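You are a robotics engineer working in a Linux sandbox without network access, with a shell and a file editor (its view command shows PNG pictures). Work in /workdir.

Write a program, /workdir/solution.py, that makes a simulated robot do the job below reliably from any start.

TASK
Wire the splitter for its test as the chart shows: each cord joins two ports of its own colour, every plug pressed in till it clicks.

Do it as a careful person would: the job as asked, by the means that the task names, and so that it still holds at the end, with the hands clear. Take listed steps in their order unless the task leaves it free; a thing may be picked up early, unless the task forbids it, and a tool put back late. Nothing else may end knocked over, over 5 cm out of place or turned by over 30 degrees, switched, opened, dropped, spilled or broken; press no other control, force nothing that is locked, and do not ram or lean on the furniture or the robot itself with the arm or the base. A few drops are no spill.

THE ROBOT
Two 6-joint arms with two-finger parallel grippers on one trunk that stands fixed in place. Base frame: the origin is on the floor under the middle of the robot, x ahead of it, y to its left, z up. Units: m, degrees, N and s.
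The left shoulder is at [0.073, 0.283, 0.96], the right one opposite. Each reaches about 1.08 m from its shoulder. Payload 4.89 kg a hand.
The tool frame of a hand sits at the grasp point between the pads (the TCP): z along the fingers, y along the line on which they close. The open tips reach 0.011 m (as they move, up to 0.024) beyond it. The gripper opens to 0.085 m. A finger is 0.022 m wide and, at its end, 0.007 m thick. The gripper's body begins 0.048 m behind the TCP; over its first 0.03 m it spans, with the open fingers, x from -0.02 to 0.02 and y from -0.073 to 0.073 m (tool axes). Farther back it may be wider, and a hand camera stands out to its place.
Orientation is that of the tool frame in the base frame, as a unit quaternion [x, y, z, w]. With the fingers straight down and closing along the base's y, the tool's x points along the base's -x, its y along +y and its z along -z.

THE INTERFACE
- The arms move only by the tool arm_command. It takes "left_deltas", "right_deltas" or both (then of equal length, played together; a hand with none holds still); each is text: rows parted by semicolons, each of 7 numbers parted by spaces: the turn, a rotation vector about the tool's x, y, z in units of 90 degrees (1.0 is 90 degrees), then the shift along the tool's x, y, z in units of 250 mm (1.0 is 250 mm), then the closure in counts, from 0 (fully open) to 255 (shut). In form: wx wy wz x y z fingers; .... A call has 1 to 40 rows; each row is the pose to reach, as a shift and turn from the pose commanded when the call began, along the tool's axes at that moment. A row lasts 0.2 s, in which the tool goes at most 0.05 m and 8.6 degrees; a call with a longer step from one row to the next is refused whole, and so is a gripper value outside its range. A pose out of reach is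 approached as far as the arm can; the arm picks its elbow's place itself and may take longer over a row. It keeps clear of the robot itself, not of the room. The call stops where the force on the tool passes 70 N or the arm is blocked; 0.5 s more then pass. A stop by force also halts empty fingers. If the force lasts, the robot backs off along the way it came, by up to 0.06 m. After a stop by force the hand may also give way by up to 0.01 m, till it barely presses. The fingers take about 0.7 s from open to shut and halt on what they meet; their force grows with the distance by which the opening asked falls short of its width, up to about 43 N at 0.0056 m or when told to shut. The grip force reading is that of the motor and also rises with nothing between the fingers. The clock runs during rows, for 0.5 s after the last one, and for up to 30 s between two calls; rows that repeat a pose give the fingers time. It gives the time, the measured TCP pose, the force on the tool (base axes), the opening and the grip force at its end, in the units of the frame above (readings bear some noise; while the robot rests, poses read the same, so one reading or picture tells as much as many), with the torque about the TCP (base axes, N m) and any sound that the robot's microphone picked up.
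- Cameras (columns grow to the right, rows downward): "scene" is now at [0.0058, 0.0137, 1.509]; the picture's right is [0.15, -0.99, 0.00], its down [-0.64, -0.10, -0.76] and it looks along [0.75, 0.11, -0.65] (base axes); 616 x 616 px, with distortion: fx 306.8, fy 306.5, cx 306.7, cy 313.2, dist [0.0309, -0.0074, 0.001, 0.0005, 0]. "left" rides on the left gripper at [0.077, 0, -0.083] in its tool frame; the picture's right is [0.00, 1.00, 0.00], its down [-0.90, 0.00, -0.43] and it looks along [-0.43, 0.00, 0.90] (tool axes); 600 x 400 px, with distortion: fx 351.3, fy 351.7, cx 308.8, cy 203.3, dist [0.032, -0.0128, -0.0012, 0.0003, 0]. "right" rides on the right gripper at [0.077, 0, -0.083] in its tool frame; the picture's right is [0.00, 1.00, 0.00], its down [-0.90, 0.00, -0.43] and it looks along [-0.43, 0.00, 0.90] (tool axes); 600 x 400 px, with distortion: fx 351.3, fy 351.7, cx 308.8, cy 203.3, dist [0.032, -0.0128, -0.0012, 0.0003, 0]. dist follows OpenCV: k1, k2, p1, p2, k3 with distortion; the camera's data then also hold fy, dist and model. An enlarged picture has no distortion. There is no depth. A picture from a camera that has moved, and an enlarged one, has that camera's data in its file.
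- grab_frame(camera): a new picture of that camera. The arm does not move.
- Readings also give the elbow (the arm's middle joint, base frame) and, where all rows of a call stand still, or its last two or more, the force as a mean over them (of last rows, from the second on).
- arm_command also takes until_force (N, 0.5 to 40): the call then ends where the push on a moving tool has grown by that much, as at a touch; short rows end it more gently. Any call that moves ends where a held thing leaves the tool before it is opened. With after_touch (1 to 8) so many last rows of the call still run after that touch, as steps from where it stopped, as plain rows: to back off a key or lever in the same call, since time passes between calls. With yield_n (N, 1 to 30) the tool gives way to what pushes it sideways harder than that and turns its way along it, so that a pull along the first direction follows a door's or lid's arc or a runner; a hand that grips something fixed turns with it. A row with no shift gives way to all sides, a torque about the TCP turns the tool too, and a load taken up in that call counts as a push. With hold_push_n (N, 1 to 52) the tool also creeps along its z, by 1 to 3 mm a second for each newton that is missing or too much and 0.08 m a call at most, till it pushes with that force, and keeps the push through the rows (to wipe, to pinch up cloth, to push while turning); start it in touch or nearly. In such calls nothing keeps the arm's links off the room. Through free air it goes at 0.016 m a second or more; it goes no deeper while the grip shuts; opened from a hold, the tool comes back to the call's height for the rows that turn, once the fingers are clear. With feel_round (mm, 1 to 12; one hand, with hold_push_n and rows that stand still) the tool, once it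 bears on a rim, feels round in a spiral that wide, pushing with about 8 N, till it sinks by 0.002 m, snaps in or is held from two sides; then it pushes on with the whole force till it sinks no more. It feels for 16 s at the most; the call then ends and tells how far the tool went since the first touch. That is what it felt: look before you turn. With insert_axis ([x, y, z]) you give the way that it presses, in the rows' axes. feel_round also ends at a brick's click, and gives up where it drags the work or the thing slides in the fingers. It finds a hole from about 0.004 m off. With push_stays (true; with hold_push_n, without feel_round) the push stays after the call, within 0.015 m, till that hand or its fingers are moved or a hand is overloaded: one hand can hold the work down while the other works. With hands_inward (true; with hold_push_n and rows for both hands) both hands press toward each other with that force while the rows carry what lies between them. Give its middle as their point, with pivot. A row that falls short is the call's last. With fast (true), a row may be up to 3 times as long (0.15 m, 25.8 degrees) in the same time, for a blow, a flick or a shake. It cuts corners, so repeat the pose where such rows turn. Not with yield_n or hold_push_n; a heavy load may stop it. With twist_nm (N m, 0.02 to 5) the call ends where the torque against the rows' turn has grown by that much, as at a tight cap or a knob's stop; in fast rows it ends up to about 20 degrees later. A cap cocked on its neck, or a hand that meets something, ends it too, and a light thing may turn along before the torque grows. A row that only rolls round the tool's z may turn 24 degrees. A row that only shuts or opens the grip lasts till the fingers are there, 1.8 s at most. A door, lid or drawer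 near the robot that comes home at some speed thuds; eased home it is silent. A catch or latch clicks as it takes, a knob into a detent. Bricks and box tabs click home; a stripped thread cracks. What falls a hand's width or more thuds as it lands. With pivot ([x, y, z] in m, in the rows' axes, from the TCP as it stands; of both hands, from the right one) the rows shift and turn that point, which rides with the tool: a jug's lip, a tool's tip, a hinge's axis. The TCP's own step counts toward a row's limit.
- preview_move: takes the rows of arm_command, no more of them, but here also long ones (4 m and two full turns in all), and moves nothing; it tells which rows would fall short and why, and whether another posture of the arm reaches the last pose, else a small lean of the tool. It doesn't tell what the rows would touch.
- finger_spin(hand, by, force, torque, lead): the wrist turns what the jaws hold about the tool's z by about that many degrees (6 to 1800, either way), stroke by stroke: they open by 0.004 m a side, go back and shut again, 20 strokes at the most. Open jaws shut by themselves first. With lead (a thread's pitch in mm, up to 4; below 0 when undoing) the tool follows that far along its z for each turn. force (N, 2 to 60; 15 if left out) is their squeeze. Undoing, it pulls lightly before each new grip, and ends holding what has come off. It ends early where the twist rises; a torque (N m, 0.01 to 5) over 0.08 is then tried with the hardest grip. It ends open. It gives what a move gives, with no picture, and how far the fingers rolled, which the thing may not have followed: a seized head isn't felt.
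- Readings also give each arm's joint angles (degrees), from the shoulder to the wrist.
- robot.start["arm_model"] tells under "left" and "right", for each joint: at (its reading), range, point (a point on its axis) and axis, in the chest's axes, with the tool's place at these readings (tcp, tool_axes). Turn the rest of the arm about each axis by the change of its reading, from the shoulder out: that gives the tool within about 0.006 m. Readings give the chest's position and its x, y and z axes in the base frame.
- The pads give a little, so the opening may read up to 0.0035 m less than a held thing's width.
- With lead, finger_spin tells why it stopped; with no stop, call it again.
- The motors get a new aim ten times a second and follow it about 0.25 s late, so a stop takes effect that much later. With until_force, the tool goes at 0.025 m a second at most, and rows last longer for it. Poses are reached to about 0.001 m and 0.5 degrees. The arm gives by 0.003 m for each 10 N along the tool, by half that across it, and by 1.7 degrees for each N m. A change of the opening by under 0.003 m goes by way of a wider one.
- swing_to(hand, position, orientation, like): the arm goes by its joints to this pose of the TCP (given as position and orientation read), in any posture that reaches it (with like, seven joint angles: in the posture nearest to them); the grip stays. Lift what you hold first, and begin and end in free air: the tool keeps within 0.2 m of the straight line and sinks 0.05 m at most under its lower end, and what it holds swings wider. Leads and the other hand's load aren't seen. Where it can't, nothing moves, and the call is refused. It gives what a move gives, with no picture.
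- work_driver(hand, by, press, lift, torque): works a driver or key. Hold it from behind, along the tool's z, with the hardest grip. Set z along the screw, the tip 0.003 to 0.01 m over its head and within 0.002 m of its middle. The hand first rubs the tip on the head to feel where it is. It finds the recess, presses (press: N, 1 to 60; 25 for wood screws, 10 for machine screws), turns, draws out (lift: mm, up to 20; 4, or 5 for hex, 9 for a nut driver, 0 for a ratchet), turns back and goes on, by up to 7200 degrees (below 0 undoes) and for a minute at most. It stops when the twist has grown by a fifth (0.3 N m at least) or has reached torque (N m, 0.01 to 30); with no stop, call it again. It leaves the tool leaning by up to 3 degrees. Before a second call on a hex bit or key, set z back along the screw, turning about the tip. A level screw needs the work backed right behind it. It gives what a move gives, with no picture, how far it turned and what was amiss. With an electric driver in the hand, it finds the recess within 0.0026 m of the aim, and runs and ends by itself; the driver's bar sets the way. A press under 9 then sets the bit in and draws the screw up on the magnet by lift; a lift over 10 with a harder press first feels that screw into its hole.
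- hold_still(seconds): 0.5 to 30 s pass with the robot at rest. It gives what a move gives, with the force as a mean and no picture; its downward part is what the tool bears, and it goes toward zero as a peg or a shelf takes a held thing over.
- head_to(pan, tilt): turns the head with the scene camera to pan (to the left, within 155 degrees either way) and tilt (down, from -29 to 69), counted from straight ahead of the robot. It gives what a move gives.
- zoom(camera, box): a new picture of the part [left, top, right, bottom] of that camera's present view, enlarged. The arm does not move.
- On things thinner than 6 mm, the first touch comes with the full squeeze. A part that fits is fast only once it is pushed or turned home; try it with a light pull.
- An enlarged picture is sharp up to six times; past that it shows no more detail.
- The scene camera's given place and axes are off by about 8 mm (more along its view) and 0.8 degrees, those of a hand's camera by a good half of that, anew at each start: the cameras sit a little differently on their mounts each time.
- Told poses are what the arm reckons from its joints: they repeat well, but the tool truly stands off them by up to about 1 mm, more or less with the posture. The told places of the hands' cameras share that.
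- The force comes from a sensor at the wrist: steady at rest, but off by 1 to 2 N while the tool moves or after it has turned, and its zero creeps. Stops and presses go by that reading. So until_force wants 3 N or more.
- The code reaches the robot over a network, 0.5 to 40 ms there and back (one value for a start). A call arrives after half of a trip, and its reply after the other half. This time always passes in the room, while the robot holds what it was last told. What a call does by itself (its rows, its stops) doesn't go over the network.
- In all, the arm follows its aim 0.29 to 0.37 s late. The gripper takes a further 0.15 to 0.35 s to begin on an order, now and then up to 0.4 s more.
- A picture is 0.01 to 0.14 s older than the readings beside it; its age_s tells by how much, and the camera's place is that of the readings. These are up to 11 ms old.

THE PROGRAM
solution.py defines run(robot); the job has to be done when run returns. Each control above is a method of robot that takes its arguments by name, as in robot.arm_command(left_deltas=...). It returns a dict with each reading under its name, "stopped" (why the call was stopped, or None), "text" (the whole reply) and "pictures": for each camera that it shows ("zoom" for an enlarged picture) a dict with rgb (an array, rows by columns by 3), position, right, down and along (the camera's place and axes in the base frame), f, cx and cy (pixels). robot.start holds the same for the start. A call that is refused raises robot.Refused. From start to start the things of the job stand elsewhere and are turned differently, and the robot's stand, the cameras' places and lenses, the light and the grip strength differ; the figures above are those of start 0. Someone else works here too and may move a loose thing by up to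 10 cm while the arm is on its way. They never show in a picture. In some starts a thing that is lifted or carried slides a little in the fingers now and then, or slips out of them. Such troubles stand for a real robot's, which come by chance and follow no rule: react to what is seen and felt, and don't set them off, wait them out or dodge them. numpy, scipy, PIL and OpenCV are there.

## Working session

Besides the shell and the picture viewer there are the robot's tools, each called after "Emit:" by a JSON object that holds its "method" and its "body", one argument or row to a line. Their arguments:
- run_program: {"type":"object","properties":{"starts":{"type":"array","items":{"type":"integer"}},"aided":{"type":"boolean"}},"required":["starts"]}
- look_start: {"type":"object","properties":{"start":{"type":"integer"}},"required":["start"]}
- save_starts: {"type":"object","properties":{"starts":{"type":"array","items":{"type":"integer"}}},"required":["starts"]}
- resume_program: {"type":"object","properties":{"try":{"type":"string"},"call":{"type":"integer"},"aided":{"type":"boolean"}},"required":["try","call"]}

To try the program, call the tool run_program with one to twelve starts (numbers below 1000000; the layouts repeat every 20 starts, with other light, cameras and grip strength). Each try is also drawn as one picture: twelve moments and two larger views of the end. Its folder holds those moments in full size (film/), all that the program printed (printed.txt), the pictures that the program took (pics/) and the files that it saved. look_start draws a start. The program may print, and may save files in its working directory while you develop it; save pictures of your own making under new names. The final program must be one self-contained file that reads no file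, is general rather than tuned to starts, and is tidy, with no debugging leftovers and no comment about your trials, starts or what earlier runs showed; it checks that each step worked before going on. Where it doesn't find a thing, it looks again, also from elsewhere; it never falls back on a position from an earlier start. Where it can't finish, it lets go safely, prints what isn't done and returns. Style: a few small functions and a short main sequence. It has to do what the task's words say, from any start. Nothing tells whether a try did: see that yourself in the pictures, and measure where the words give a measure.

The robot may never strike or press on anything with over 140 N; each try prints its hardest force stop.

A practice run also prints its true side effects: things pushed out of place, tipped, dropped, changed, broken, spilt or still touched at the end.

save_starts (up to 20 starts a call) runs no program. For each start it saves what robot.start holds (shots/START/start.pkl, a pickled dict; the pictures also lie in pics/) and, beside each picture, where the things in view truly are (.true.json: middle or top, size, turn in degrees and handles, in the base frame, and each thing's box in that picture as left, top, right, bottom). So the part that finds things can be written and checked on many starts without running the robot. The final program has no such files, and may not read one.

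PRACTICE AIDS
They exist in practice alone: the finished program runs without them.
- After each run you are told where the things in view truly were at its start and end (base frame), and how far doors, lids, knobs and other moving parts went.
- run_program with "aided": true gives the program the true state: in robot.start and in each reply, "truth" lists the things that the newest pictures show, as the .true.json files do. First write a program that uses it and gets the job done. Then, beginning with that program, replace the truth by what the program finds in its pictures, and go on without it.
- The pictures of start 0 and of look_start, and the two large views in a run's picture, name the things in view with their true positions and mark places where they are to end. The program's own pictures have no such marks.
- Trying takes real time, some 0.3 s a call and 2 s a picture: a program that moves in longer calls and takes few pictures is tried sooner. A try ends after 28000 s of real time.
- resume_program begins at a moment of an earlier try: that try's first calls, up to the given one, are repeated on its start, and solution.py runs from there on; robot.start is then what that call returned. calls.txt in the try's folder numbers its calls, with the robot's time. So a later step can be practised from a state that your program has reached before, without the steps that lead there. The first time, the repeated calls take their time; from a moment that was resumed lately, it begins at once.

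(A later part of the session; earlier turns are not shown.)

```bash
cd /workdir && cat dev/job.py
```

```text
CHART = [("1310", "IN A"), ("CH 1", "OUT 1"), ("CH 2", "OUT 2"), ("CH 4", "OUT 4"), ("CH 3", "OUT 3"), ("1550", "IN B")]
AJAR, OPEN, SHUT = 198, 170, 255
SEAT_DEPTH = 0.0087
FLIP = np.diag([-1.0, -1.0, 1.0, 1.0])
Grasp = namedtuple("Grasp", "cost hand pose")


class Trouble(Exception):
    """A step didn't work."""


def pointing_down(x, y, z):
    return frame([x, y, z], -UP, heading(180))


def looking(target, distance, yaw, pitch):
    """Tool pose whose camera looks at the target, leaning by pitch from the vertical."""
    along = np.sin(np.radians(pitch)) * heading(yaw) - np.cos(np.radians(pitch)) * UP
    pose = frame([0, 0, 0], turn(heading(yaw + 90), 25.5 - pitch) @ -UP, -heading(yaw))
    return shifted(pose, target - distance * along - pose[:3, :3] @ CAMERA_AT)


def parked(hand):
    return pointing_down(0.55, 0.40 * SIDE[hand], 1.0)


def lookouts(side):
    return [pointing_down(0.67, 0.19 * side, 1.0),
            looking(np.array([0.76, 0.08 * side, TABLE_Z]), 0.33, -30 * side, 35),
            looking(np.array([0.84, 0.2 * side, TABLE_Z]), 0.33, 0, 25),
            looking(np.array([0.72, 0.36 * side, TABLE_Z]), 0.33, 20 * side, 20)]


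class Cell:
    """The robot, with what has been learnt about its cameras and the work."""

    def __init__(self, robot):
        self.robot, self.state = robot, robot.start
        self.closure = dict.fromkeys(SIDE, AJAR)
        self.mounts = dict.fromkeys(SIDE, np.eye(4))
        self.lenses = {hand: (View(robot.start["pictures"][hand]), self.pose(hand)) for hand in SIDE}
        self.grey, self.boxes, self.seated, self.heard = {}, {}, set(), []

    def pose(self, hand):
        pose = np.eye(4)
        pose[:3, :3] = Rotation.from_quat(self.state[hand + "_orientation"]).as_matrix()
        pose[:3, 3] = self.state[hand + "_position"]
        return pose

    def rows(self, hand, poses):
        steps = inv(self.pose(hand)) @ np.array(poses)
        rows = np.c_[Rotation.from_matrix(steps[:, :3, :3]).as_rotvec(degrees=True) / 90, steps[:, :3, 3] / 0.25]
        return "; ".join(" ".join(f"{v:.5f}" for v in row) + f" {self.closure[hand]}" for row in rows)

    def play(self, routes, **options):
        """Plays each hand's poses; tells why it stopped early, if it did."""
        for first in range(0, max(map(len, routes.values())), 40):
            last = min(first + 40, max(map(len, routes.values())))
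            deltas = {hand + "_deltas": self.rows(hand, [route[min(k, len(route) - 1)] for k in range(first, last)])
                      for hand, route in routes.items()}
            self.state = self.robot.arm_command(**deltas, **options)
            self.heard.append(str(self.state.get("heard")))
            if self.state["stopped"]:
                return self.state["stopped"]
        return None

    def route(self, hand, goals, step):
        poses = [self.pose(hand)]
        for goal in goals:
            leg = path(hand, poses[-1], goal, step)
            if leg is None:
                raise Trouble(f"the {hand} hand has no way to its goal")
            poses += leg
        return poses[1:]

    def move(self, hand, *goals, other=None, step=0.04):
        """Moves a hand through the goals, and the other hand to its goal at the same time."""
        targets = {hand: goals} if other is None else {hand: goals, OTHER[hand]: [other]}
        stop = self.play({name: self.route(name, goals, step) for name, goals in targets.items()})
        if stop or norm(self.pose(hand)[:3, 3] - goals[-1][:3, 3]) > 0.006:
            raise Trouble(stop or f"the {hand} hand fell short of its goal")

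    def feel(self, hand, goal, force):
        """Moves slowly and stops at a touch; tells whether there was one."""
        return bool(self.play({hand: self.route(hand, [goal], 0.005)}, until_force=force))

    def fingers(self, hand, closure):
        self.closure[hand] = closure
        self.play({hand: [self.pose(hand)]})
        return self.state[hand + "_opening"]

    def picture(self, hand):
        picture = self.robot.grab_frame(camera=hand)["pictures"][hand]
        if hand not in self.grey:
            self.grey[hand] = table_grey(picture)
        return picture

    def view(self, hand, picture=None):
        picture = picture or self.picture(hand)
        return View(picture, self.mounts[hand], self.grey[hand])

    def close_up(self, hand, point, radius):
        """An enlarged view of the space within this radius of a point."""
        lens, tool = self.lenses[hand]
        point = apply(tool @ inv(self.pose(hand)), point)
        size = np.array(lens.rgb.shape[1::-1])
        half = np.clip(radius * lens.focal[0] / norm(point - lens.eye) / size[1], 1 / 12, 1 / 2) * size
        middle = np.clip(lens.pixels(point), half, size - half)
        box = [int(v) for v in np.r_[middle - half, middle + half]]
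        return self.view(hand, self.robot.zoom(camera=hand, box=box)["pictures"]["zoom"])


def find_boxes(cell):
    """Finds the three boxes from one viewpoint after another; gives the pictures."""
    pictures = []
    for y, distance, pitch in ((0.18, 0.33, 35), (0.24, 0.30, 45), (0.2, 0.38, 25)):
        poses = [looking(np.array([0.9, y * side, MOUTH_Z]), distance, 0, pitch) for side in SIDE.values()]
        cell.move("left", poses[0], other=poses[1])
        pictures += [(hand, cell.picture(hand)) for hand in SIDE]
        cell.boxes = spot_boxes([cell.view(*shot) for shot in pictures[-2:]])
        if len(cell.boxes) == len(BOX_SIZE):
            return pictures
    raise Trouble("the three boxes weren't found")


def calibrate(cell):
    """Measures the boxes and the cameras' mounts from the ports, seen from several sides."""
    cell.move("left", lookouts(1)[0], other=lookouts(-1)[0])
    for hand in SIDE:
        cell.picture(hand)
    pictures = find_boxes(cell)
    for hand, outer in (("left", "1310"), ("right", "CH 2")):
        cell.move(OTHER[hand], parked(OTHER[hand]))
        target = (cell.boxes["splitter"] + port_pose(cell.boxes, outer))[:3, 3] / 2
        target[1] = max(target[1] * SIDE[hand], 0.05) * SIDE[hand]
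        for yaw, pitch in ((45, 30), (25, 50), (0, 25), (-20, 52), (-45, 30), (-75, 35)):
            pose = looking(target, 0.23, yaw * SIDE[hand], pitch)
            if joint_margin(hand, pose) > 3:
                cell.move(hand, pose)
                pictures.append((hand, cell.picture(hand)))
    for reach in (0.012, 0.004, 0.002):
        cell.mounts, cell.boxes, seen = adjust([(shot[0], cell.view(*shot)) for shot in pictures], cell.boxes, reach)


def middle_of(plug):
    return apply(plug, [0, 0, 0.018])


def resting_places(cell, points):
    """The points, raised to the middle of a plug that lies there on the table or on a box."""
    outside = np.min([beside_box(box, pose, points) for box, pose in cell.boxes.items()], 0)
    points = points + np.where(outside < 0, BOX_TOP, TABLE_Z)[..., None] * UP + (WIDE / 2 - points[..., 2:]) * UP
    ports = np.array([port_pose(cell.boxes, name)[:2, 3] for name in PORTS])
    return points[(np.abs(outside) > 0.004) & (norm(points[..., None, :2] - ports, axis=-1).min(-1) > 0.014)]


def find_plugs(cell, colour, count):
    """(likeness, pose) of the loose plugs of a colour, best first; looks from elsewhere till there are enough."""
    points = resting_places(cell, grid(level(0, 0, 0), (0.56, 1.0), (-0.6, 0.6), 0.0015))
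    sightings = []
    for left, right, bar in zip(lookouts(1), lookouts(-1), (0.8, 0.75, 0.7, 0.55)):
        cell.move("left", left, other=right)
        for hand in SIDE:
            sightings += spot_plugs(cell.view(hand), colour, points)
        plugs = []
        for score, plug in sorted(sightings, key=lambda s: -s[0]):
            if score > bar and all(norm(middle_of(plug) - middle_of(p)) > 0.009 for _, p in plugs):
                plugs.append((score, plug))
        if len(plugs) >= count:
            break
    if not plugs:
        raise Trouble(f"no loose {colour} plug was found")
    return plugs[:count]


def best_fit(views, colour, guesses, spread):
    """The best fit from any of the guesses; the first is preferred."""
    fits = [fit_plug(views, colour, guess, np.array(spread)) for guess in guesses]
    return max(fits, key=lambda fit: fit[1] + 0.1 * (fit is fits[0]))


def clearance(cell, balls):
    """Least distance of the spheres from the boxes, their ports and seated plugs, and the chart behind them."""
    above = np.maximum(balls[:, 2] - BOX_TOP, 0)
    boxes = min((np.hypot(np.maximum(beside_box(box, pose, balls[:, :3]), 0), above) - balls[:, 3]).min()
                for box, pose in cell.boxes.items())
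    posts = [[*apply(port_pose(cell.boxes, name), height * UP), 0.008] for name in PORTS
             for height in ((-0.006, 0.01, 0.025, 0.04) if name in cell.seated else (-0.006,))]
    chart = cell.boxes["splitter"][0, 3] + 0.075 + 0.15 * (balls[:, 2] - TABLE_Z) - balls[:, 0] - balls[:, 3]
    return min(boxes, gap(balls, np.array(posts)), chart.min())


def nose_grasp(cell, hand, plug, near=None):
    """The best grasp from above on a lying plug's nose, or None; near: a tool pose not to turn round from."""
    rear = unit(plug[:3, 2] * [1, 1, 0])
    floor = TABLE_Z if plug[2, 3] < BOX_TOP - 0.005 else BOX_TOP
    tip = np.r_[plug[:2, 3], floor]
    grasps = []
    for way, lean in itertools.product((-1, 1), (0, 5, -5, 10, -10, 15, -15)):
        pose = swung(frame(tip + TIP * UP, -UP, way * rear), tip, rear, lean)
        pose = shifted(pose, (0.0025 + 0.013 * abs(np.sin(np.radians(lean)))) * UP)
        margin = min(joint_margin(hand, pose), joint_margin(hand, shifted(pose, 0.12 * UP)))
        if margin > 2 and (near is None or near[:3, 0] @ pose[:3, 0] > 0):
            room = clearance(cell, arm_balls(hand, pose))
            if room > 0.001:
                grasps.append(Grasp(abs(lean) / 15 - min(margin, 15) / 30 - min(room, 0.006) * 150 + 0.1 * way, hand, pose))
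    return min(grasps, key=lambda grasp: grasp.cost, default=None)


def study_plug(cell, hand, colour, plug, views):
    """Adds a close view of a lying plug and measures the plug anew."""
    views.append(cell.close_up(hand, middle_of(plug), 0.04))
    around = grid(level(*middle_of(plug)), (-0.012, 0.012), (-0.012, 0.012), 0.001).reshape(-1, 3)
    rear = unit(plug[:3, 2] * [1, 1, 0])
    guesses = [p for _, p in spot_plugs(views[-1], colour, around) if p[:3, 2] @ rear > 0.7]
    guesses.append(frame(plug[:3, 3], rear, np.cross(UP, rear)))
    guesses += [swung(p, p[:3, 3], p[:3, 2], 90) for p in guesses]
    plug, share = best_fit(views, colour, guesses, [0.0015, 0.0015, 0.002, 2.5, 2.5, 3])
    if share < 0.45:
        raise Trouble(f"the {colour} plug isn't where it was seen")
    return plug


def pick_up(cell, grasp, colour, plug):
    """Takes a plug by its nose and lifts it; gives its pose in the tool's frame."""
    hand, views = grasp.hand, []
    cell.closure[hand] = AJAR
    cell.move(hand, shifted(grasp.pose, 0.14 * UP), shifted(grasp.pose, 0.08 * UP), other=parked(OTHER[hand]))
    for height in (0.03, 0.011):
        plug = study_plug(cell, hand, colour, plug, views)
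        grasp = nose_grasp(cell, hand, plug, grasp.pose)
        if grasp is None:
            raise Trouble(f"the {colour} plug can't be grasped where it lies")
        cell.move(hand, backed(grasp.pose, height), step=0.02)
    cell.feel(hand, grasp.pose, 4)
    if cell.pose(hand)[2, 3] > grasp.pose[2, 3] + 0.003:
        raise Trouble(f"something lies in the way to the {colour} plug")
    width = cell.fingers(hand, SHUT)
    if not 0.0068 < width < WIDE + 0.0007:
        raise Trouble(f"the fingers shut to {width * 1000:.1f} mm, not on the {colour} plug alone")
    seen = inv(cell.pose(hand)) @ plug
    held = frame(seen[:3, 3] * [1, 0, 1], seen[:3, 2] * [1, 0, 1], np.array([0.0, 1.0, 0.0]))
    cell.move(hand, backed(cell.pose(hand), 0.03), shifted(grasp.pose, 0.12 * UP), step=0.025)
    return held if width < 0.0087 else swung(held, held[:3, 3], held[:3, 2], 90)


def rear_hold(lean, s=0.017):
    """The tool's pose in a plug's frame when it holds the body across its wide side, leaning off the cord."""
    pose = frame([0, 0, 0], turn([0, 1, 0], -lean) @ -UP, heading(180))
    return shifted(pose, s * UP - pose[:3, :3] @ [0.005, 0, TIP])


def lean_for(cell, hand, name):
    """The least lean with which this hand reaches a port, or None."""
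    for lean in (30, 36, 42):
        pose = port_pose(cell.boxes, name) @ rear_hold(lean)
        if min(joint_margin(hand, shifted(pose, rise * UP)) for rise in (-0.015, 0.1)) > 2:
            return lean
    return None


def plan_handover(cell, giver, held, name):
    """The plug's pose at which the other hand can best take it for this port."""
    taker = OTHER[giver]
    hold = rear_hold(lean_for(cell, taker, name))
    port = port_pose(cell.boxes, name)
    now, goal = solve_arm(giver, cell.pose(giver))[0], solve_arm(taker, port @ hold)[0]
    spot = [0.72, np.clip((cell.pose(giver)[1, 3] + port[1, 3]) / 2, -0.14, 0.14), 0.90]
    anchors = [port_pose(cell.boxes, end)[:3, 3] for ends in CHART for end in ends if name in ends and end in cell.seated]
    hang = unit(sum(3 * (anchor - spot) for anchor in anchors) - UP)
    plans = []
    for tilt, azimuth, roll in itertools.product((-20, 0, 20, 40), range(0, 360, 15), range(0, 360, 15)):
        rear = np.cos(np.radians(tilt)) * heading(azimuth) - np.sin(np.radians(tilt)) * UP
        plug = frame(spot, rear, turn(rear, roll) @ UP)
        if plug[2, 0] > 0.3 or rear[1] * SIDE[taker] < -0.3:
            continue
        for giving, taking in ((plug @ flip @ inv(held), plug @ hold) for flip in (np.eye(4), FLIP)):
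            margin = min(joint_margin(giver, giving), joint_margin(taker, taking))
            if margin < 6 or min(joint_margin(giver, backed(giving, 0.08)), joint_margin(taker, backed(taking, 0.1))) < 3:
                continue
            a, b = arm_balls(giver, giving), arm_balls(taker, taking)
            both = np.vstack([a, b])
            low = (both[:, 2] - both[:, 3] - np.interp(both[:, 0] + both[:, 3], [0.55, 0.6, 0.76, 0.84], [0.7, 0.79, 0.80, 0.88])).min()
            apart = gap(a[4:], b[4:])
            if apart > 0.012 and low > 0:
                travel = np.abs(solve_arm(giver, giving)[0] - now).sum() + np.abs(solve_arm(taker, taking)[0] - goal).sum()
                cost = travel / 300 - 2 * min(plug[:3, 0] @ hang, 0.5) + abs(plug[2, 1]) / 2 - min(margin, 20) / 20 - min(apart, 0.04) * 30
                plans.append((cost, giving, plug))
    if not plans:
        raise Trouble("no way to pass the plug from hand to hand")
    return min(plans, key=lambda plan: plan[0])[1:]


def pivoted(plug, axis):
    """Guesses at a plug that may have turned between the pads."""
    return [swung(plug, middle_of(plug), axis, degrees) for degrees in (0, 12, -12, 24, -24)]


def hand_over(cell, giver, colour, held, name):
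    """Passes the plug to the other hand, which takes it from behind; gives its pose in that tool's frame."""
    taker = OTHER[giver]
    lean = lean_for(cell, taker, name)
    giving, plug = plan_handover(cell, giver, held, name)
    cell.move(giver, giving)
    cell.closure[taker] = OPEN
    cell.move(taker, shifted(backed(plug @ rear_hold(lean), 0.1), 0.03 * UP), backed(plug @ rear_hold(lean), 0.045))
    giving = cell.pose(giver)
    views = [cell.close_up(taker, middle_of(plug), 0.035)]
    guesses = [swung(plug, apply(plug, 0.007 * UP), giving[:3, 1], degrees) for degrees in (0, 10, -10, 20, -20)]
    loose = np.abs(plug[:3, :3].T @ giving[:3, 1])
    plug, share = best_fit(views, colour, guesses, np.r_[0.002 - 0.0015 * loose, 1.5 + 5 * loose])
    if share < 0.35:
        raise Trouble(f"the {colour} plug isn't seen in the {giver} hand")
    covered = max(apply(inv(plug) @ giving, [[0.011, 0, TIP - 0.003], [-0.011, 0, TIP - 0.003]])[:, 2])
    taking = plug @ rear_hold(lean, np.clip(covered + 0.0055, 0.017, 0.022))
    cell.move(taker, backed(taking, 0.03), taking, step=0.015)
    width = cell.fingers(taker, SHUT)
    if abs(width - WIDE) > 0.0008:
        cell.fingers(taker, OPEN)
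        cell.move(taker, backed(taking, 0.08))
        raise Trouble(f"the {taker} hand shut to {width * 1000:.1f} mm on the {colour} plug")
    cell.fingers(giver, OPEN)
    return inspect_hold(cell, taker, colour, plug)


def inspect_hold(cell, hand, colour, plug):
    """Backs the free hand off the plug and measures with both cameras how the plug sits in this hand."""
    free = OTHER[hand]
    away = backed(cell.pose(free), 0.08)
    options = [swung(away, plug[:3, 3], plug[:3, 2], degrees) for degrees in (0, 30, -30, 60, -60)]
    options = [pose for pose in options if path(free, away, pose) and joint_margin(free, pose) > 2
               and pose[2, 2] < max(away[2, 2], 0) + 0.01]
    cell.move(free, away, max(options, key=lambda pose: min(abs(pose[:3, 2] @ plug[:3, 1]), 0.8)), step=0.03)
    views = [cell.close_up(name, middle_of(plug), 0.03) for name in SIDE]
    plug, share = best_fit(views, colour, pivoted(plug, plug[:3, 1])[:3], [0.002, 0.001, 0.002, 2, 6, 2])
    if share < 0.35:
        raise Trouble(f"the {colour} plug isn't seen in the {hand} hand")
    return inv(cell.pose(hand)) @ plug


def press_in(cell, hand, held, name):
    """Brings the held plug over its port and presses it in till it clicks."""
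    colour, port = PORTS[name].colour, port_pose(cell.boxes, name)

    def above(height):
        return shifted(port @ inv(held), height * UP)

    cell.move(OTHER[hand], parked(OTHER[hand]))
    cell.move(hand, shifted(above(0.11), -0.05 * port[:3, 0]), above(0.07), above(0.022), step=0.03)
    for attempt in range(4):
        view = cell.close_up(hand, apply(port, 0.024 * UP), 0.04)
        plug, share = best_fit([view], colour, [cell.pose(hand) @ held], [0.0007, 0.0005, 0.0015, 1, 3, 1])
        if share > 0.5:
            held = inv(cell.pose(hand)) @ plug
        mouth = find_mouth(view, port)
        if mouth is not None:
            port = shifted(port, mouth - port[:3, 3])
        cell.move(hand, above(0.004), step=0.01)
        cell.heard.clear()
        cell.play({hand: [cell.pose(hand)] * 3}, hold_push_n=20, feel_round=4, insert_axis=list(-cell.pose(hand)[2, :3]))
        if "snap" in " ".join(cell.heard):
            cell.fingers(hand, AJAR)
            cell.seated.add(name)
            cell.move(hand, backed(cell.pose(hand), 0.03), backed(cell.pose(hand), 0.09), step=0.02)
            return
        cell.move(hand, above(0.022), step=0.01)
    raise Trouble(f"the {colour} plug didn't click into {name}")


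def height_in_port(cell, hand, name):
    """How far a plug stands above its seat in this port, or None if the port shows no plug."""
    seat = shifted(port_pose(cell.boxes, name), -SEAT_DEPTH * UP)
    view = cell.close_up(hand, apply(seat, 0.027 * UP), 0.03)
    plug, share = best_fit([view], PORTS[name].colour, [shifted(seat, rise * UP) for rise in (0, 0.004, 0.008)],
                           [0.0004, 0.0007, 0.002, 2, 1, 1])
    return plug[2, 3] - seat[2, 3] if share > 0.3 else None


def free_spot(cell, hand, plug):
    """A pose on the table, clear of cords, where both hands reach a plug laid down by this hand."""
    view = cell.view(hand)
    rear = unit(plug[:3, 2] * [1, 1, 0])
    spots = []
    for point in grid(level(0, 0, TABLE_Z + WIDE / 2), (0.64, 0.78), (-0.2, 0.2), 0.01).reshape(-1, 3):
        spot = frame(point, rear, np.cross(UP, rear))
        patch = grid(frame(point, UP, rear), (-0.015, 0.035), (-0.02, 0.02), 0.002)
        if all(joint_margin(name, pointing_down(*point + 0.14 * UP) ) > -50 for name in SIDE) and abs(point[1]) + 1.15 * point[0] < 0.99:
            spots.append((20 * view.sample(view.tint(), patch, 1.0).mean() + norm(point - plug[:3, 3]), spot))
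    return min(spots, key=lambda spot: spot[0])[1]


def lay_down(cell, hand, held):
    """Lays the held plug on a clear part of the table and lets go."""
    tool = cell.pose(hand)
    plug = tool @ held
    yaw = np.degrees(np.arctan2(tool[1, 0], tool[0, 0]))
    for turn_by in (0, 45, -45, 90, -90, 180):
        pose = frame([0.70, np.clip(plug[1, 3], -0.1, 0.1), 0.93], -UP, heading(yaw + turn_by))
        if joint_margin(hand, pose) > 5:
            break
    cell.move(hand, pose)
    spot = free_spot(cell, hand, pose @ held)
    pose = shifted(pose, spot[:3, 3] - (pose @ held)[:3, 3])
    pose[2, 3] = TABLE_Z + TIP + 0.002
    cell.move(hand, shifted(pose, 0.08 * UP), shifted(pose, 0.025 * UP))
    cell.feel(hand, pose, 4)
    cell.fingers(hand, AJAR)
    cell.move(hand, shifted(cell.pose(hand), 0.15 * UP))


def choose_grasp(cell, plugs, name):
    """The best (grasp, plug): if it can, one from which the plug can be passed to a hand that reaches the port."""
    options = []
    for (score, plug), hand in itertools.product(plugs, SIDE):
        grasp, lean = nose_grasp(cell, hand, plug), lean_for(cell, OTHER[hand], name)
        if grasp:
            port = port_pose(cell.boxes, name)
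            cost = grasp.cost - 4 * score + (4 if lean is None else lean / 12 - 2.5) + 0.5 * SIDE[hand] * plug[1, 2] + 3 * plug[0, 3]
            options.append((cost, grasp, plug))
    if not options:
        raise Trouble("neither hand can grasp the plug where it lies")
    return min(options, key=lambda option: option[0])[1:]


def yellow_cord(plugs, others):
    """Splits yellow plugs into those of the cord in work and the two of the other cord."""
    def mismatch(pair):
        if others is None:
            rest = [p for p in plugs if all(p is not q for q in pair)]
            return sum(abs(norm(middle_of(a[1]) - middle_of(b[1])) - 0.04) + 0.05 * (1 - a[1][:3, 2] @ b[1][:3, 2])
                       for a, b in (pair, rest)) - 0.001 * pair[0][1][0, 3]
        return sum(np.log(0.004 + norm(middle_of(a[1]) - middle_of(b[1]))) for a, b in zip(pair, others))

    pair = min(itertools.permutations(plugs, 2), key=mismatch)
    return [p for p in plugs if all(p is not q for q in pair)], pair


def connect(cell, name):
    """Finds a plug for this port and seats it; tells whether it got that far."""
    colour = PORTS[name].colour
    count = sum(port.colour == colour and other not in cell.seated for other, port in PORTS.items())
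    plugs = find_plugs(cell, colour, count)
    if count > 2:
        if len(plugs) < count:
            raise Trouble("not all yellow plugs were found")
        plugs, cell.spare = yellow_cord(plugs, cell.spare)
    grasp, plug = choose_grasp(cell, plugs, name)
    held = pick_up(cell, grasp, colour, plug)
    hand = OTHER[grasp.hand]
    if lean_for(cell, hand, name) is None:
        lay_down(cell, grasp.hand, held)
        return
    press_in(cell, hand, hand_over(cell, grasp.hand, colour, held, name), name)
    height_in_port(cell, hand, name)
    cell.move(hand, shifted(cell.pose(hand), [-0.03, 0, 0.06]))


def let_go(cell):
    """Lays down whatever is held and takes both hands up."""
    for hand in sorted(SIDE, key=lambda name: cell.closure[name]):
        if cell.closure[hand] == SHUT and cell.state[hand + "_opening"] > 0.002 and cell.pose(hand)[2, 3] > 0.8:
            cell.move(hand, shifted(cell.pose(hand), 0.04 * UP))
            lay_down(cell, hand, frame([0, 0, TIP], UP, heading(0)) @ frame([0, 0, 0], heading(180), UP))
        cell.fingers(hand, AJAR if cell.closure[hand] == SHUT else cell.closure[hand])
        cell.move(hand, backed(cell.pose(hand), 0.05), shifted(backed(cell.pose(hand), 0.05), max(0, 0.95 - cell.pose(hand)[2, 3]) * UP), parked(hand))


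def wire(cell, name):
    for _ in range(5):
        try:
            connect(cell, name)
        except Trouble as trouble:
            print(f"{name}: {trouble}")
            let_go(cell)
        if name in cell.seated:
            return


def run(robot):
    cell = Cell(robot)
    cell.spare = None
    calibrate(cell)
    for name in itertools.chain(*CHART):
        wire(cell, name)
    let_go(cell)
    print("not done:", sorted(set(PORTS) - cell.seated))
```

```bash
cd /workdir && cat dev/dbg.py && cat dev/off.py && cat dev/sum.py && cat dev/mo.py; ls runs; nproc; free -g
```

```text
# ---- development only ----
import pickle, time, sys, traceback, builtins, copy
np.set_printoptions(precision=4, suppress=True, linewidth=250)
class D: n=0; cell=None; t0=time.time(); calls=0; f=None; tag=''
def log(*a):
    if D.f is None: D.f=open('log.txt','w')
    D.f.write(f"[{D.calls} {D.cell.state['t'] if D.cell else 0:.0f}s] "+' '.join(str(x) for x in a)+'\n'); D.f.flush()
def mm(v): return '('+','.join(f'{x*1e3:.1f}' for x in v)+')'
def pz(T): return mm(T[:3,3])+' z'+str(T[:3,2].round(2))
class Spy:
    def __init__(s,r): s.r=r; s.start=r.start; s.Refused=r.Refused
    def __getattr__(s,k):
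        f=getattr(s.r,k)
        def g(**kw):
            D.calls+=1; r=f(**kw)
            if k=='arm_command':
                if r['stopped'] or r.get('heard'): log('   cmd',[x for x in kw if 'deltas' in x],(r['stopped'] or '')[:130],'HEARD' if r.get('heard') else '',r.get('heard') or '',[l[-45:] for l in r['text'].split('\n') if 'first touch' in l] or '')
            return r
        return g
_ci=Cell.__init__
def ci(self,robot): _ci(self,robot); D.cell=self
Cell.__init__=ci
_view=Cell.view
def view_(self,hand,picture=None):
    v=_view(self,hand,picture); return v
def store(hand,p,kind):
    name=f'{D.n:03d}_{D.tag}_{sys._getframe(3).f_code.co_name if kind=="z" else "f"}_{hand[0]}'.replace(' ',''); D.n+=1
    cv2.imwrite(name+'.jpg',p['rgb'][...,::-1],[cv2.IMWRITE_JPEG_QUALITY,97,cv2.IMWRITE_JPEG_SAMPLING_FACTOR,cv2.IMWRITE_JPEG_SAMPLING_FACTOR_444])
    c=D.cell; pickle.dump(({k:v for k,v in p.items() if k!='rgb'},{k:v for k,v in c.state.items() if k!='pictures'},dict(hand=hand,mounts=c.mounts,grey=c.grey,boxes=c.boxes,seated=set(c.seated))),open(name+'.pkl','wb'))
    p['name']=name; return name
_pic=Cell.picture
def pic(self,hand):
    p=_pic(self,hand); store(hand,p,'f'); return p
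Cell.picture=pic
def view_(self,hand,picture=None):
    picture=picture or self.picture(hand)
    if 'name' not in picture: store(hand,picture,'z')
    v=_view(self,hand,picture); v.name=picture['name']; v.raw=picture['rgb']; return v
Cell.view=view_
def overlay(view,plug,text=''):
    im=getattr(view,'im',None)
    if im is None: im=view.im=np.clip(view.raw[...,::-1]*1.3,0,255).astype(np.uint8).copy()
    for part in PLUG_PARTS:
        cv2.polylines(im,[cv2.convexHull((view.pixels(apply(plug,part))*16).astype(np.int32))],True,(255,255,255),1,cv2.LINE_AA,4)
    cv2.putText(im,text,tuple(int(v) for v in np.clip(view.pixels(plug[:3,3]),20,380)),0,.5,(255,0,255),1)
    cv2.imwrite('o'+view.name+'.jpg',im)
def wrap(name,show):
    f=globals()[name]
    def g(*a,**k):
        r=f(*a,**k)
        try: show(r,*a,**k)
        except Exception: log('dbg error',traceback.format_exc())
        return r
    globals()[name]=g
def s_fit(r,views,colour,guesses,*a):
    d=inv(guesses[0])@r[0]
    log('  fit',views[-1].name,f'{r[1]:.2f}',mm(d[:3,3]),Rotation.from_matrix(d[:3,:3]).as_rotvec(degrees=True).round(0),pz(r[0]))
    for v in views: v.im=None; overlay(v,r[0],f'{r[1]:.2f}')
wrap('best_fit',s_fit)
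def s_spot(r,view,colour,*a):
    if '_f_' in view.name:
        for s,p in r: overlay(view,p,f'{s:.2f}')
wrap('spot_plugs',s_spot)
wrap('find_plugs',lambda r,*a:log(' plugs',[f'{s:.2f}'+mm(middle_of(p)) for s,p in r]))
wrap('adjust',lambda r,*a:log(' adjust',len(r[2]),{b:mm(T[:3,3])+f'{np.degrees(np.arctan2(T[1,0],T[0,0])):.1f}' for b,T in r[1].items()}))
wrap('choose_grasp',lambda r,*a:log(' grasp',r[0].hand,f'{r[0].cost:.2f}',pz(r[0].pose)))
wrap('pick_up',lambda r,c,g,*a:log(' picked',c.state[g.hand+'_opening'],pz(r)))
wrap('plan_handover',lambda r,*a:log(' plan giver',pz(r[0]),'plug',pz(r[1]),'x',r[1][:3,0].round(2)))
wrap('inspect_hold',lambda r,c,h,*a:log(' hold',c.state[h+'_opening'],'tool in plug',pz(inv(r))))
wrap('height_in_port',lambda r,*a:log(' height',r if r is None else round(r*1e3,1)))
wrap('lay_down',lambda r,c,h,*a:log(' laid',pz(c.pose(h))))
def s_mouth(r,view,port,*a):
    if '_f_' not in view.name: log('  mouth',view.name,None if r is None else mm(r-port[:3,3]))
wrap('find_mouth',s_mouth)
_connect=connect
def connect(cell,name,*a,**k):
    D.tag=name; log('=====',name,f'real {time.time()-D.t0:.0f}')
    pickle.dump({k:v for k,v in cell.__dict__.items() if k not in('robot','state','lenses')},open(f'state_{D.calls}.pkl','wb'))
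    return _connect(cell,name,*a,**k)
def print(*a):
    log('!!',*a)
    if 'done' in str(a[0]): builtins.print(*a)
_run=run
def run(robot):
    import os
    if RESUME:
        st=pickle.load(open(RESUME,'rb')); D.calls=int(RESUME.split('_')[-1][:-4])
        first=pickle.load(open(RESUME.rsplit('/',1)[0]+'/first.pkl','rb'))
        spy=Spy(robot); now=spy.start; spy.start=first
        def ci2(self,robot): ci(self,robot); self.__dict__.update(st); self.state=now
        Cell.__init__=ci2; globals()['calibrate']=lambda cell:None
    else:
        spy=Spy(robot); first=robot.start
    pickle.dump(first,open('first.pkl','wb'))
    if ONLY: CHART[:]=[CHART[k] for k in ONLY]
    try: _run(spy)
    except Exception:
        log(traceback.format_exc()); builtins.print(traceback.format_exc()[-400:])
    D.tag='end'; v=View(first['pictures']['scene'])
    p=robot.zoom(camera='scene',box=[int(x) for x in np.r_[v.pixels([0.8,D.cell.boxes['splitter'][1,3]*0.7,0.78])-[115,77],v.pixels([0.8,D.cell.boxes['splitter'][1,3]*0.7,0.78])+[115,77]]])['pictures']['zoom']
    cv2.imwrite('end.jpg',p['rgb'][...,::-1]); log(f'real {time.time()-D.t0:.0f}')
for m in 'kin see job'.split(): exec(open(f'/workdir/dev/{m}.py').read())
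import pickle,glob,sys,time
np.set_printoptions(precision=4,suppress=True,linewidth=220)
def L(run,n):
    f=sorted(glob.glob(f'/workdir/runs/{run}*/{n:03d}_*.pkl'))[0]
    p,st,c=pickle.load(open(f,'rb')); p['rgb']=cv2.imread(f[:-3]+'jpg')[...,::-1]
    v=View(p,c['mounts'][c['hand']],c['grey'][c['hand']]); v.raw=p['rgb']; v.st=st; v.c=c; v.hand=c['hand']; v.p=p
    return v
def pose_of(st,hand):
    T=np.eye(4); T[:3,:3]=Rotation.from_quat(st[hand+'_orientation']).as_matrix(); T[:3,3]=st[hand+'_position']; return T
def mm(v): return '('+','.join(f'{x*1e3:.1f}' for x in v)+')'
def rel(a,b):
    d=inv(a)@b; return mm(d[:3,3])+str(Rotation.from_matrix(d[:3,:3]).as_rotvec(degrees=True).round(1))
def draw(view,plugs,k=2,size=300,tint=None):
    im=np.clip(view.raw[...,::-1]*1.4,0,255).astype(np.uint8) if tint is None else cv2.cvtColor((tint*200).astype(np.uint8),cv2.COLOR_GRAY2BGR)
    im=cv2.resize(im,None,fx=k,fy=k,interpolation=cv2.INTER_CUBIC)
    for plug,col in zip(plugs,[(255,255,255),(255,0,255),(0,255,0)]):
        for part in PLUG_PARTS:
            cv2.polylines(im,[cv2.convexHull((((view.pixels(apply(plug,part))+.5)*k-.5)*16).astype(np.int32))],True,col,1,cv2.LINE_AA,4)
    c=(view.pixels(middle_of(plugs[0]))*k).astype(int); im=cv2.copyMakeBorder(im,400,400,400,400,0)
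    return im[c[1]+400-size:c[1]+400+size,c[0]+400-size//2:c[0]+400+size//2]
def sheet(ims,cols):
    while len(ims)%cols: ims.append(ims[0]*0)
    cv2.imwrite('/tmp/m.png',np.vstack([np.hstack(ims[i:i+cols]) for i in range(0,len(ims),cols)]))
import sys,glob,re
for d in sorted(glob.glob(f'/workdir/runs/{sys.argv[1]}*')):
    out=[]; last=None
    for l in open(d+'/log.txt'):
        m=re.match(r'\[(\d+) (\d+)s\] (.*)',l)
        if not m: out.append(l.strip()[:150]); continue
        c,t,x=m.groups()
        if x.startswith('====='):
            n=x[6:].split(' real')[0]; out.append(('| '+n if n!=last else '/')+f'@{c}'); last=n
        elif x.startswith('!!'): out.append('{'+re.sub(r'^.{3,5}: ','',x[3:])[:60]+'}')
        elif 'HEARD' in x:
            h=x.split('HEARD')[1].split('[')[0].strip(); out.append('+' if h=='snap' else f'<{h}>')
        elif x.startswith(' laid'): out.append('laid')
        elif x.startswith(' *'): out.append(x[2:])
        elif x.startswith(' height'):
            h=x.split()[1]
            if h=='None' or abs(float(h))>2.5: out.append('h'+h)
        elif x.startswith('real'): out.append(f'[{t}s sim, {x}]')
    print(d.split('/')[-1],' '.join(out))
# montage by run:number list, e.g. mo.py 4 450 012_start2:25,26 012_start1:93
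import sys,cv2,numpy as np,glob,os
cols=int(sys.argv[1]); W=int(sys.argv[2]); H=W*2//3; ims=[]
for a in sys.argv[3:]:
    d,ns=a.split(':'); d='/workdir/runs/'+(d if 'start' in d else d.replace('_','_start'))
    for n in ns.split(','):
        if n.isdigit(): fs=glob.glob(f'{d}/o{int(n):03d}_*.jpg') or glob.glob(f'{d}/{int(n):03d}_*.jpg')
        elif n[0]=='r' and n[1:].isdigit(): fs=glob.glob(f'{d}/{int(n[1:]):03d}_*.jpg')
        else: fs=sorted(glob.glob(f'{d}/{n}.jpg'))
        for f in fs:
            im=cv2.resize(cv2.imread(f),(W,H),interpolation=cv2.INTER_AREA if W<600 else cv2.INTER_CUBIC)
            cv2.putText(im,d.split('start')[-1]+':'+os.path.basename(f)[:-4],(3,14),0,.5,(255,255,0),1); ims.append(im)
while len(ims)%cols: ims.append(np.zeros((H,W,3),np.uint8))
cv2.imwrite('/tmp/m.png',np.vstack([np.hstack(ims[i:i+cols]) for i in range(0,len(ims),cols)]))
002_start0
003_start0
004_start0
005_start0
006_start0
007_start0
008_start15
008_start17
008_start18
008_start2
008_start4
008_start6
009_start0
010_start0
011_start0
012_start0
012_start1
012_start2
012_start3
013_start1
014_start1
2
               total        used        free      shared  buff/cache   available
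Mem:               3           0           3           0           0           3
Swap:              0           0           0
```

View /workdir/start0/pics/000_scene.png

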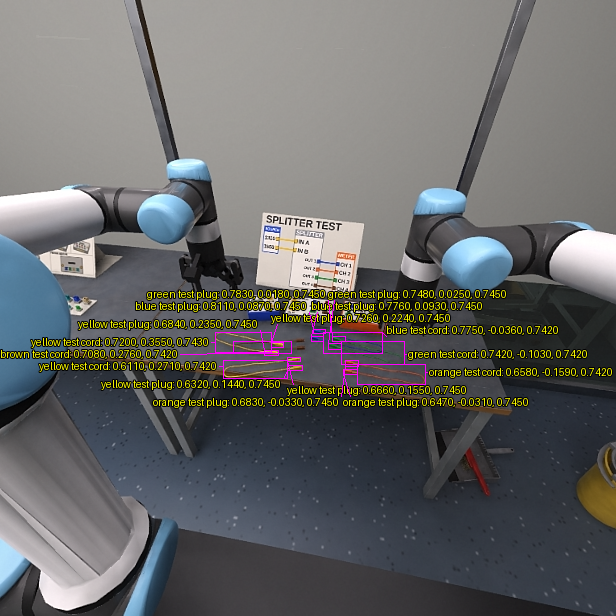

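```bash
cd /workdir && python3 dev/sum.py 012 && python3 dev/mo.py 2 690 012_0:end 012_1:end 012_2:end 012_3:end
```

```text
012_start0 | 1310@28 + | IN A@57 + | CH 1@86 + | OUT 1@115 {the blue plug can't be grasped where it lies} /@124 {the blue plug can't be grasped where it lies} /@133 {the blue plug can't be grasped where it lies} /@142 {the blue plug can't be grasped where it lies} /@151 {the blue plug can't be grasped where it lies} | CH 2@160 + | OUT 2@189 + | CH 4@218 + | OUT 4@247 {no way to pass the plug from hand to hand} laid /@269 {no way to pass the plug from hand to hand} laid /@291 {no way to pass the plug from hand to hand} laid /@313 {no way to pass the plug from hand to hand} laid /@335 {no way to pass the plug from hand to hand} laid | CH 3@357 + | OUT 3@386 {no way to pass the plug from hand to hand} laid /@408 {no way to pass the plug from hand to hand} laid /@430 {no way to pass the plug from hand to hand} laid /@452 {no way to pass the plug from hand to hand} laid /@474 {no way to pass the plug from hand to hand} laid | 1550@496 + h8.7 | IN B@525 {the yellow plug isn't where it was seen} /@534 {the yellow plug isn't where it was seen} /@543 {the yellow plug isn't where it was seen} /@552 {the yellow plug isn't where it was seen} /@563 {the yellow plug isn't where it was seen} {not done: ['IN B', 'OUT 1', 'OUT 3', 'OUT 4']} [924s sim, real 1052]
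012_start1 | 1310@28 + | IN A@57 {the yellow plug isn't where it was seen} /@66 {no way to pass the plug from hand to hand} laid /@88 {no way to pass the plug from hand to hand} laid /@110 {no way to pass the plug from hand to hand} laid /@132 {no way to pass the plug from hand to hand} laid | CH 1@154 + | OUT 1@183 + | CH 2@212 + | OUT 2@241 + | CH 4@270 + | OUT 4@299 {the fingers shut to 12.4 mm, not on the brown plug alone} /@313 {the brown plug isn't where it was seen} /@322 {the fingers shut to 12.8 mm, not on the brown plug alone} /@336 {the fingers shut to 12.8 mm, not on the brown plug alone} /@350 {the fingers shut to 12.8 mm, not on the brown plug alone} | CH 3@364 + | OUT 3@393 {the right hand fell short of its goal} laid /@430 {no way to pass the plug from hand to hand} laid /@452 {the green plug didn't click into OUT 3} laid /@501 {the fingers shut to 12.8 mm, not on the green plug alone} /@515 {the fingers shut to 12.8 mm, not on the green plug alone} | 1550@529 + h4.5 | IN B@561 {the yellow plug didn't click into IN B} laid /@610 {the yellow plug didn't click into IN B} laid /@659 {the yellow plug isn't where it was seen} /@670 {the yellow plug isn't where it was seen} /@681 {the yellow plug isn't where it was seen} {not done: ['IN A', 'IN B', 'OUT 3', 'OUT 4']} [1251s sim, real 1820]
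012_start2 | 1310@28 + | IN A@57 {the yellow plug isn't where it was seen} /@66 {the yellow plug isn't where it was seen} /@75 {the yellow plug isn't where it was seen} /@84 {the yellow plug isn't where it was seen} /@93 {the yellow plug isn't where it was seen} | CH 1@102 + | OUT 1@131 {no way to pass the plug from hand to hand} laid /@153 {no way to pass the plug from hand to hand} laid /@175 {no way to pass the plug from hand to hand} laid /@197 {no way to pass the plug from hand to hand} laid /@219 {no way to pass the plug from hand to hand} laid | CH 2@241 + | OUT 2@270 + | CH 4@299 + h7.6 | OUT 4@328 {neither hand can grasp the plug where it lies} /@335 {neither hand can grasp the plug where it lies} /@342 {neither hand can grasp the plug where it lies} /@349 {neither hand can grasp the plug where it lies} /@356 {neither hand can grasp the plug where it lies} | CH 3@363 {the right hand shut to 16.8 mm on the green plug} laid /@392 + h-2.6 | OUT 3@421 + | 1550@450 {the yellow plug isn't where it was seen} /@459 {the yellow plug isn't where it was seen} /@468 {the yellow plug isn't where it was seen} /@477 {the yellow plug isn't where it was seen} /@486 {the yellow plug isn't where it was seen} | IN B@495 {the yellow plug isn't where it was seen} /@504 {the yellow plug isn't where it was seen} /@513 {the yellow plug isn't where it was seen} /@524 {no way to pass the plug from hand to hand} laid /@546 {no way to pass the plug from hand to hand} laid {not done: ['1550', 'IN A', 'IN B', 'OUT 1', 'OUT 4']} [876s sim, real 963]
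012_start3 | 1310@28 + | IN A@57 + | CH 1@86 + | OUT 1@115 {the blue plug didn't click into OUT 1} laid /@164 + h-3.5 | CH 2@193 + | OUT 2@222 + | CH 4@251 {no way to pass the plug from hand to hand} laid /@273 + h8.8 | OUT 4@302 {no way to pass the plug from hand to hand} laid /@324 {no way to pass the plug from hand to hand} laid /@346 {no way to pass the plug from hand to hand} laid /@368 {no way to pass the plug from hand to hand} laid /@390 {no way to pass the plug from hand to hand} laid | CH 3@412 + | OUT 3@441 {no way to pass the plug from hand to hand} laid /@463 + | 1550@492 {no way to pass the plug from hand to hand} laid /@514 {no way to pass the plug from hand to hand} laid /@536 {no way to pass the plug from hand to hand} laid /@558 {no way to pass the plug from hand to hand} laid /@580 {no way to pass the plug from hand to hand} laid | IN B@602 {no way to pass the plug from hand to hand} laid /@624 {no way to pass the plug from hand to hand} laid /@646 {no way to pass the plug from hand to hand} laid /@668 {no way to pass the plug from hand to hand} laid /@690 {no way to pass the plug from hand to hand} laid {not done: ['1550', 'IN B', 'OUT 4']} [1114s sim, real 1550]
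```

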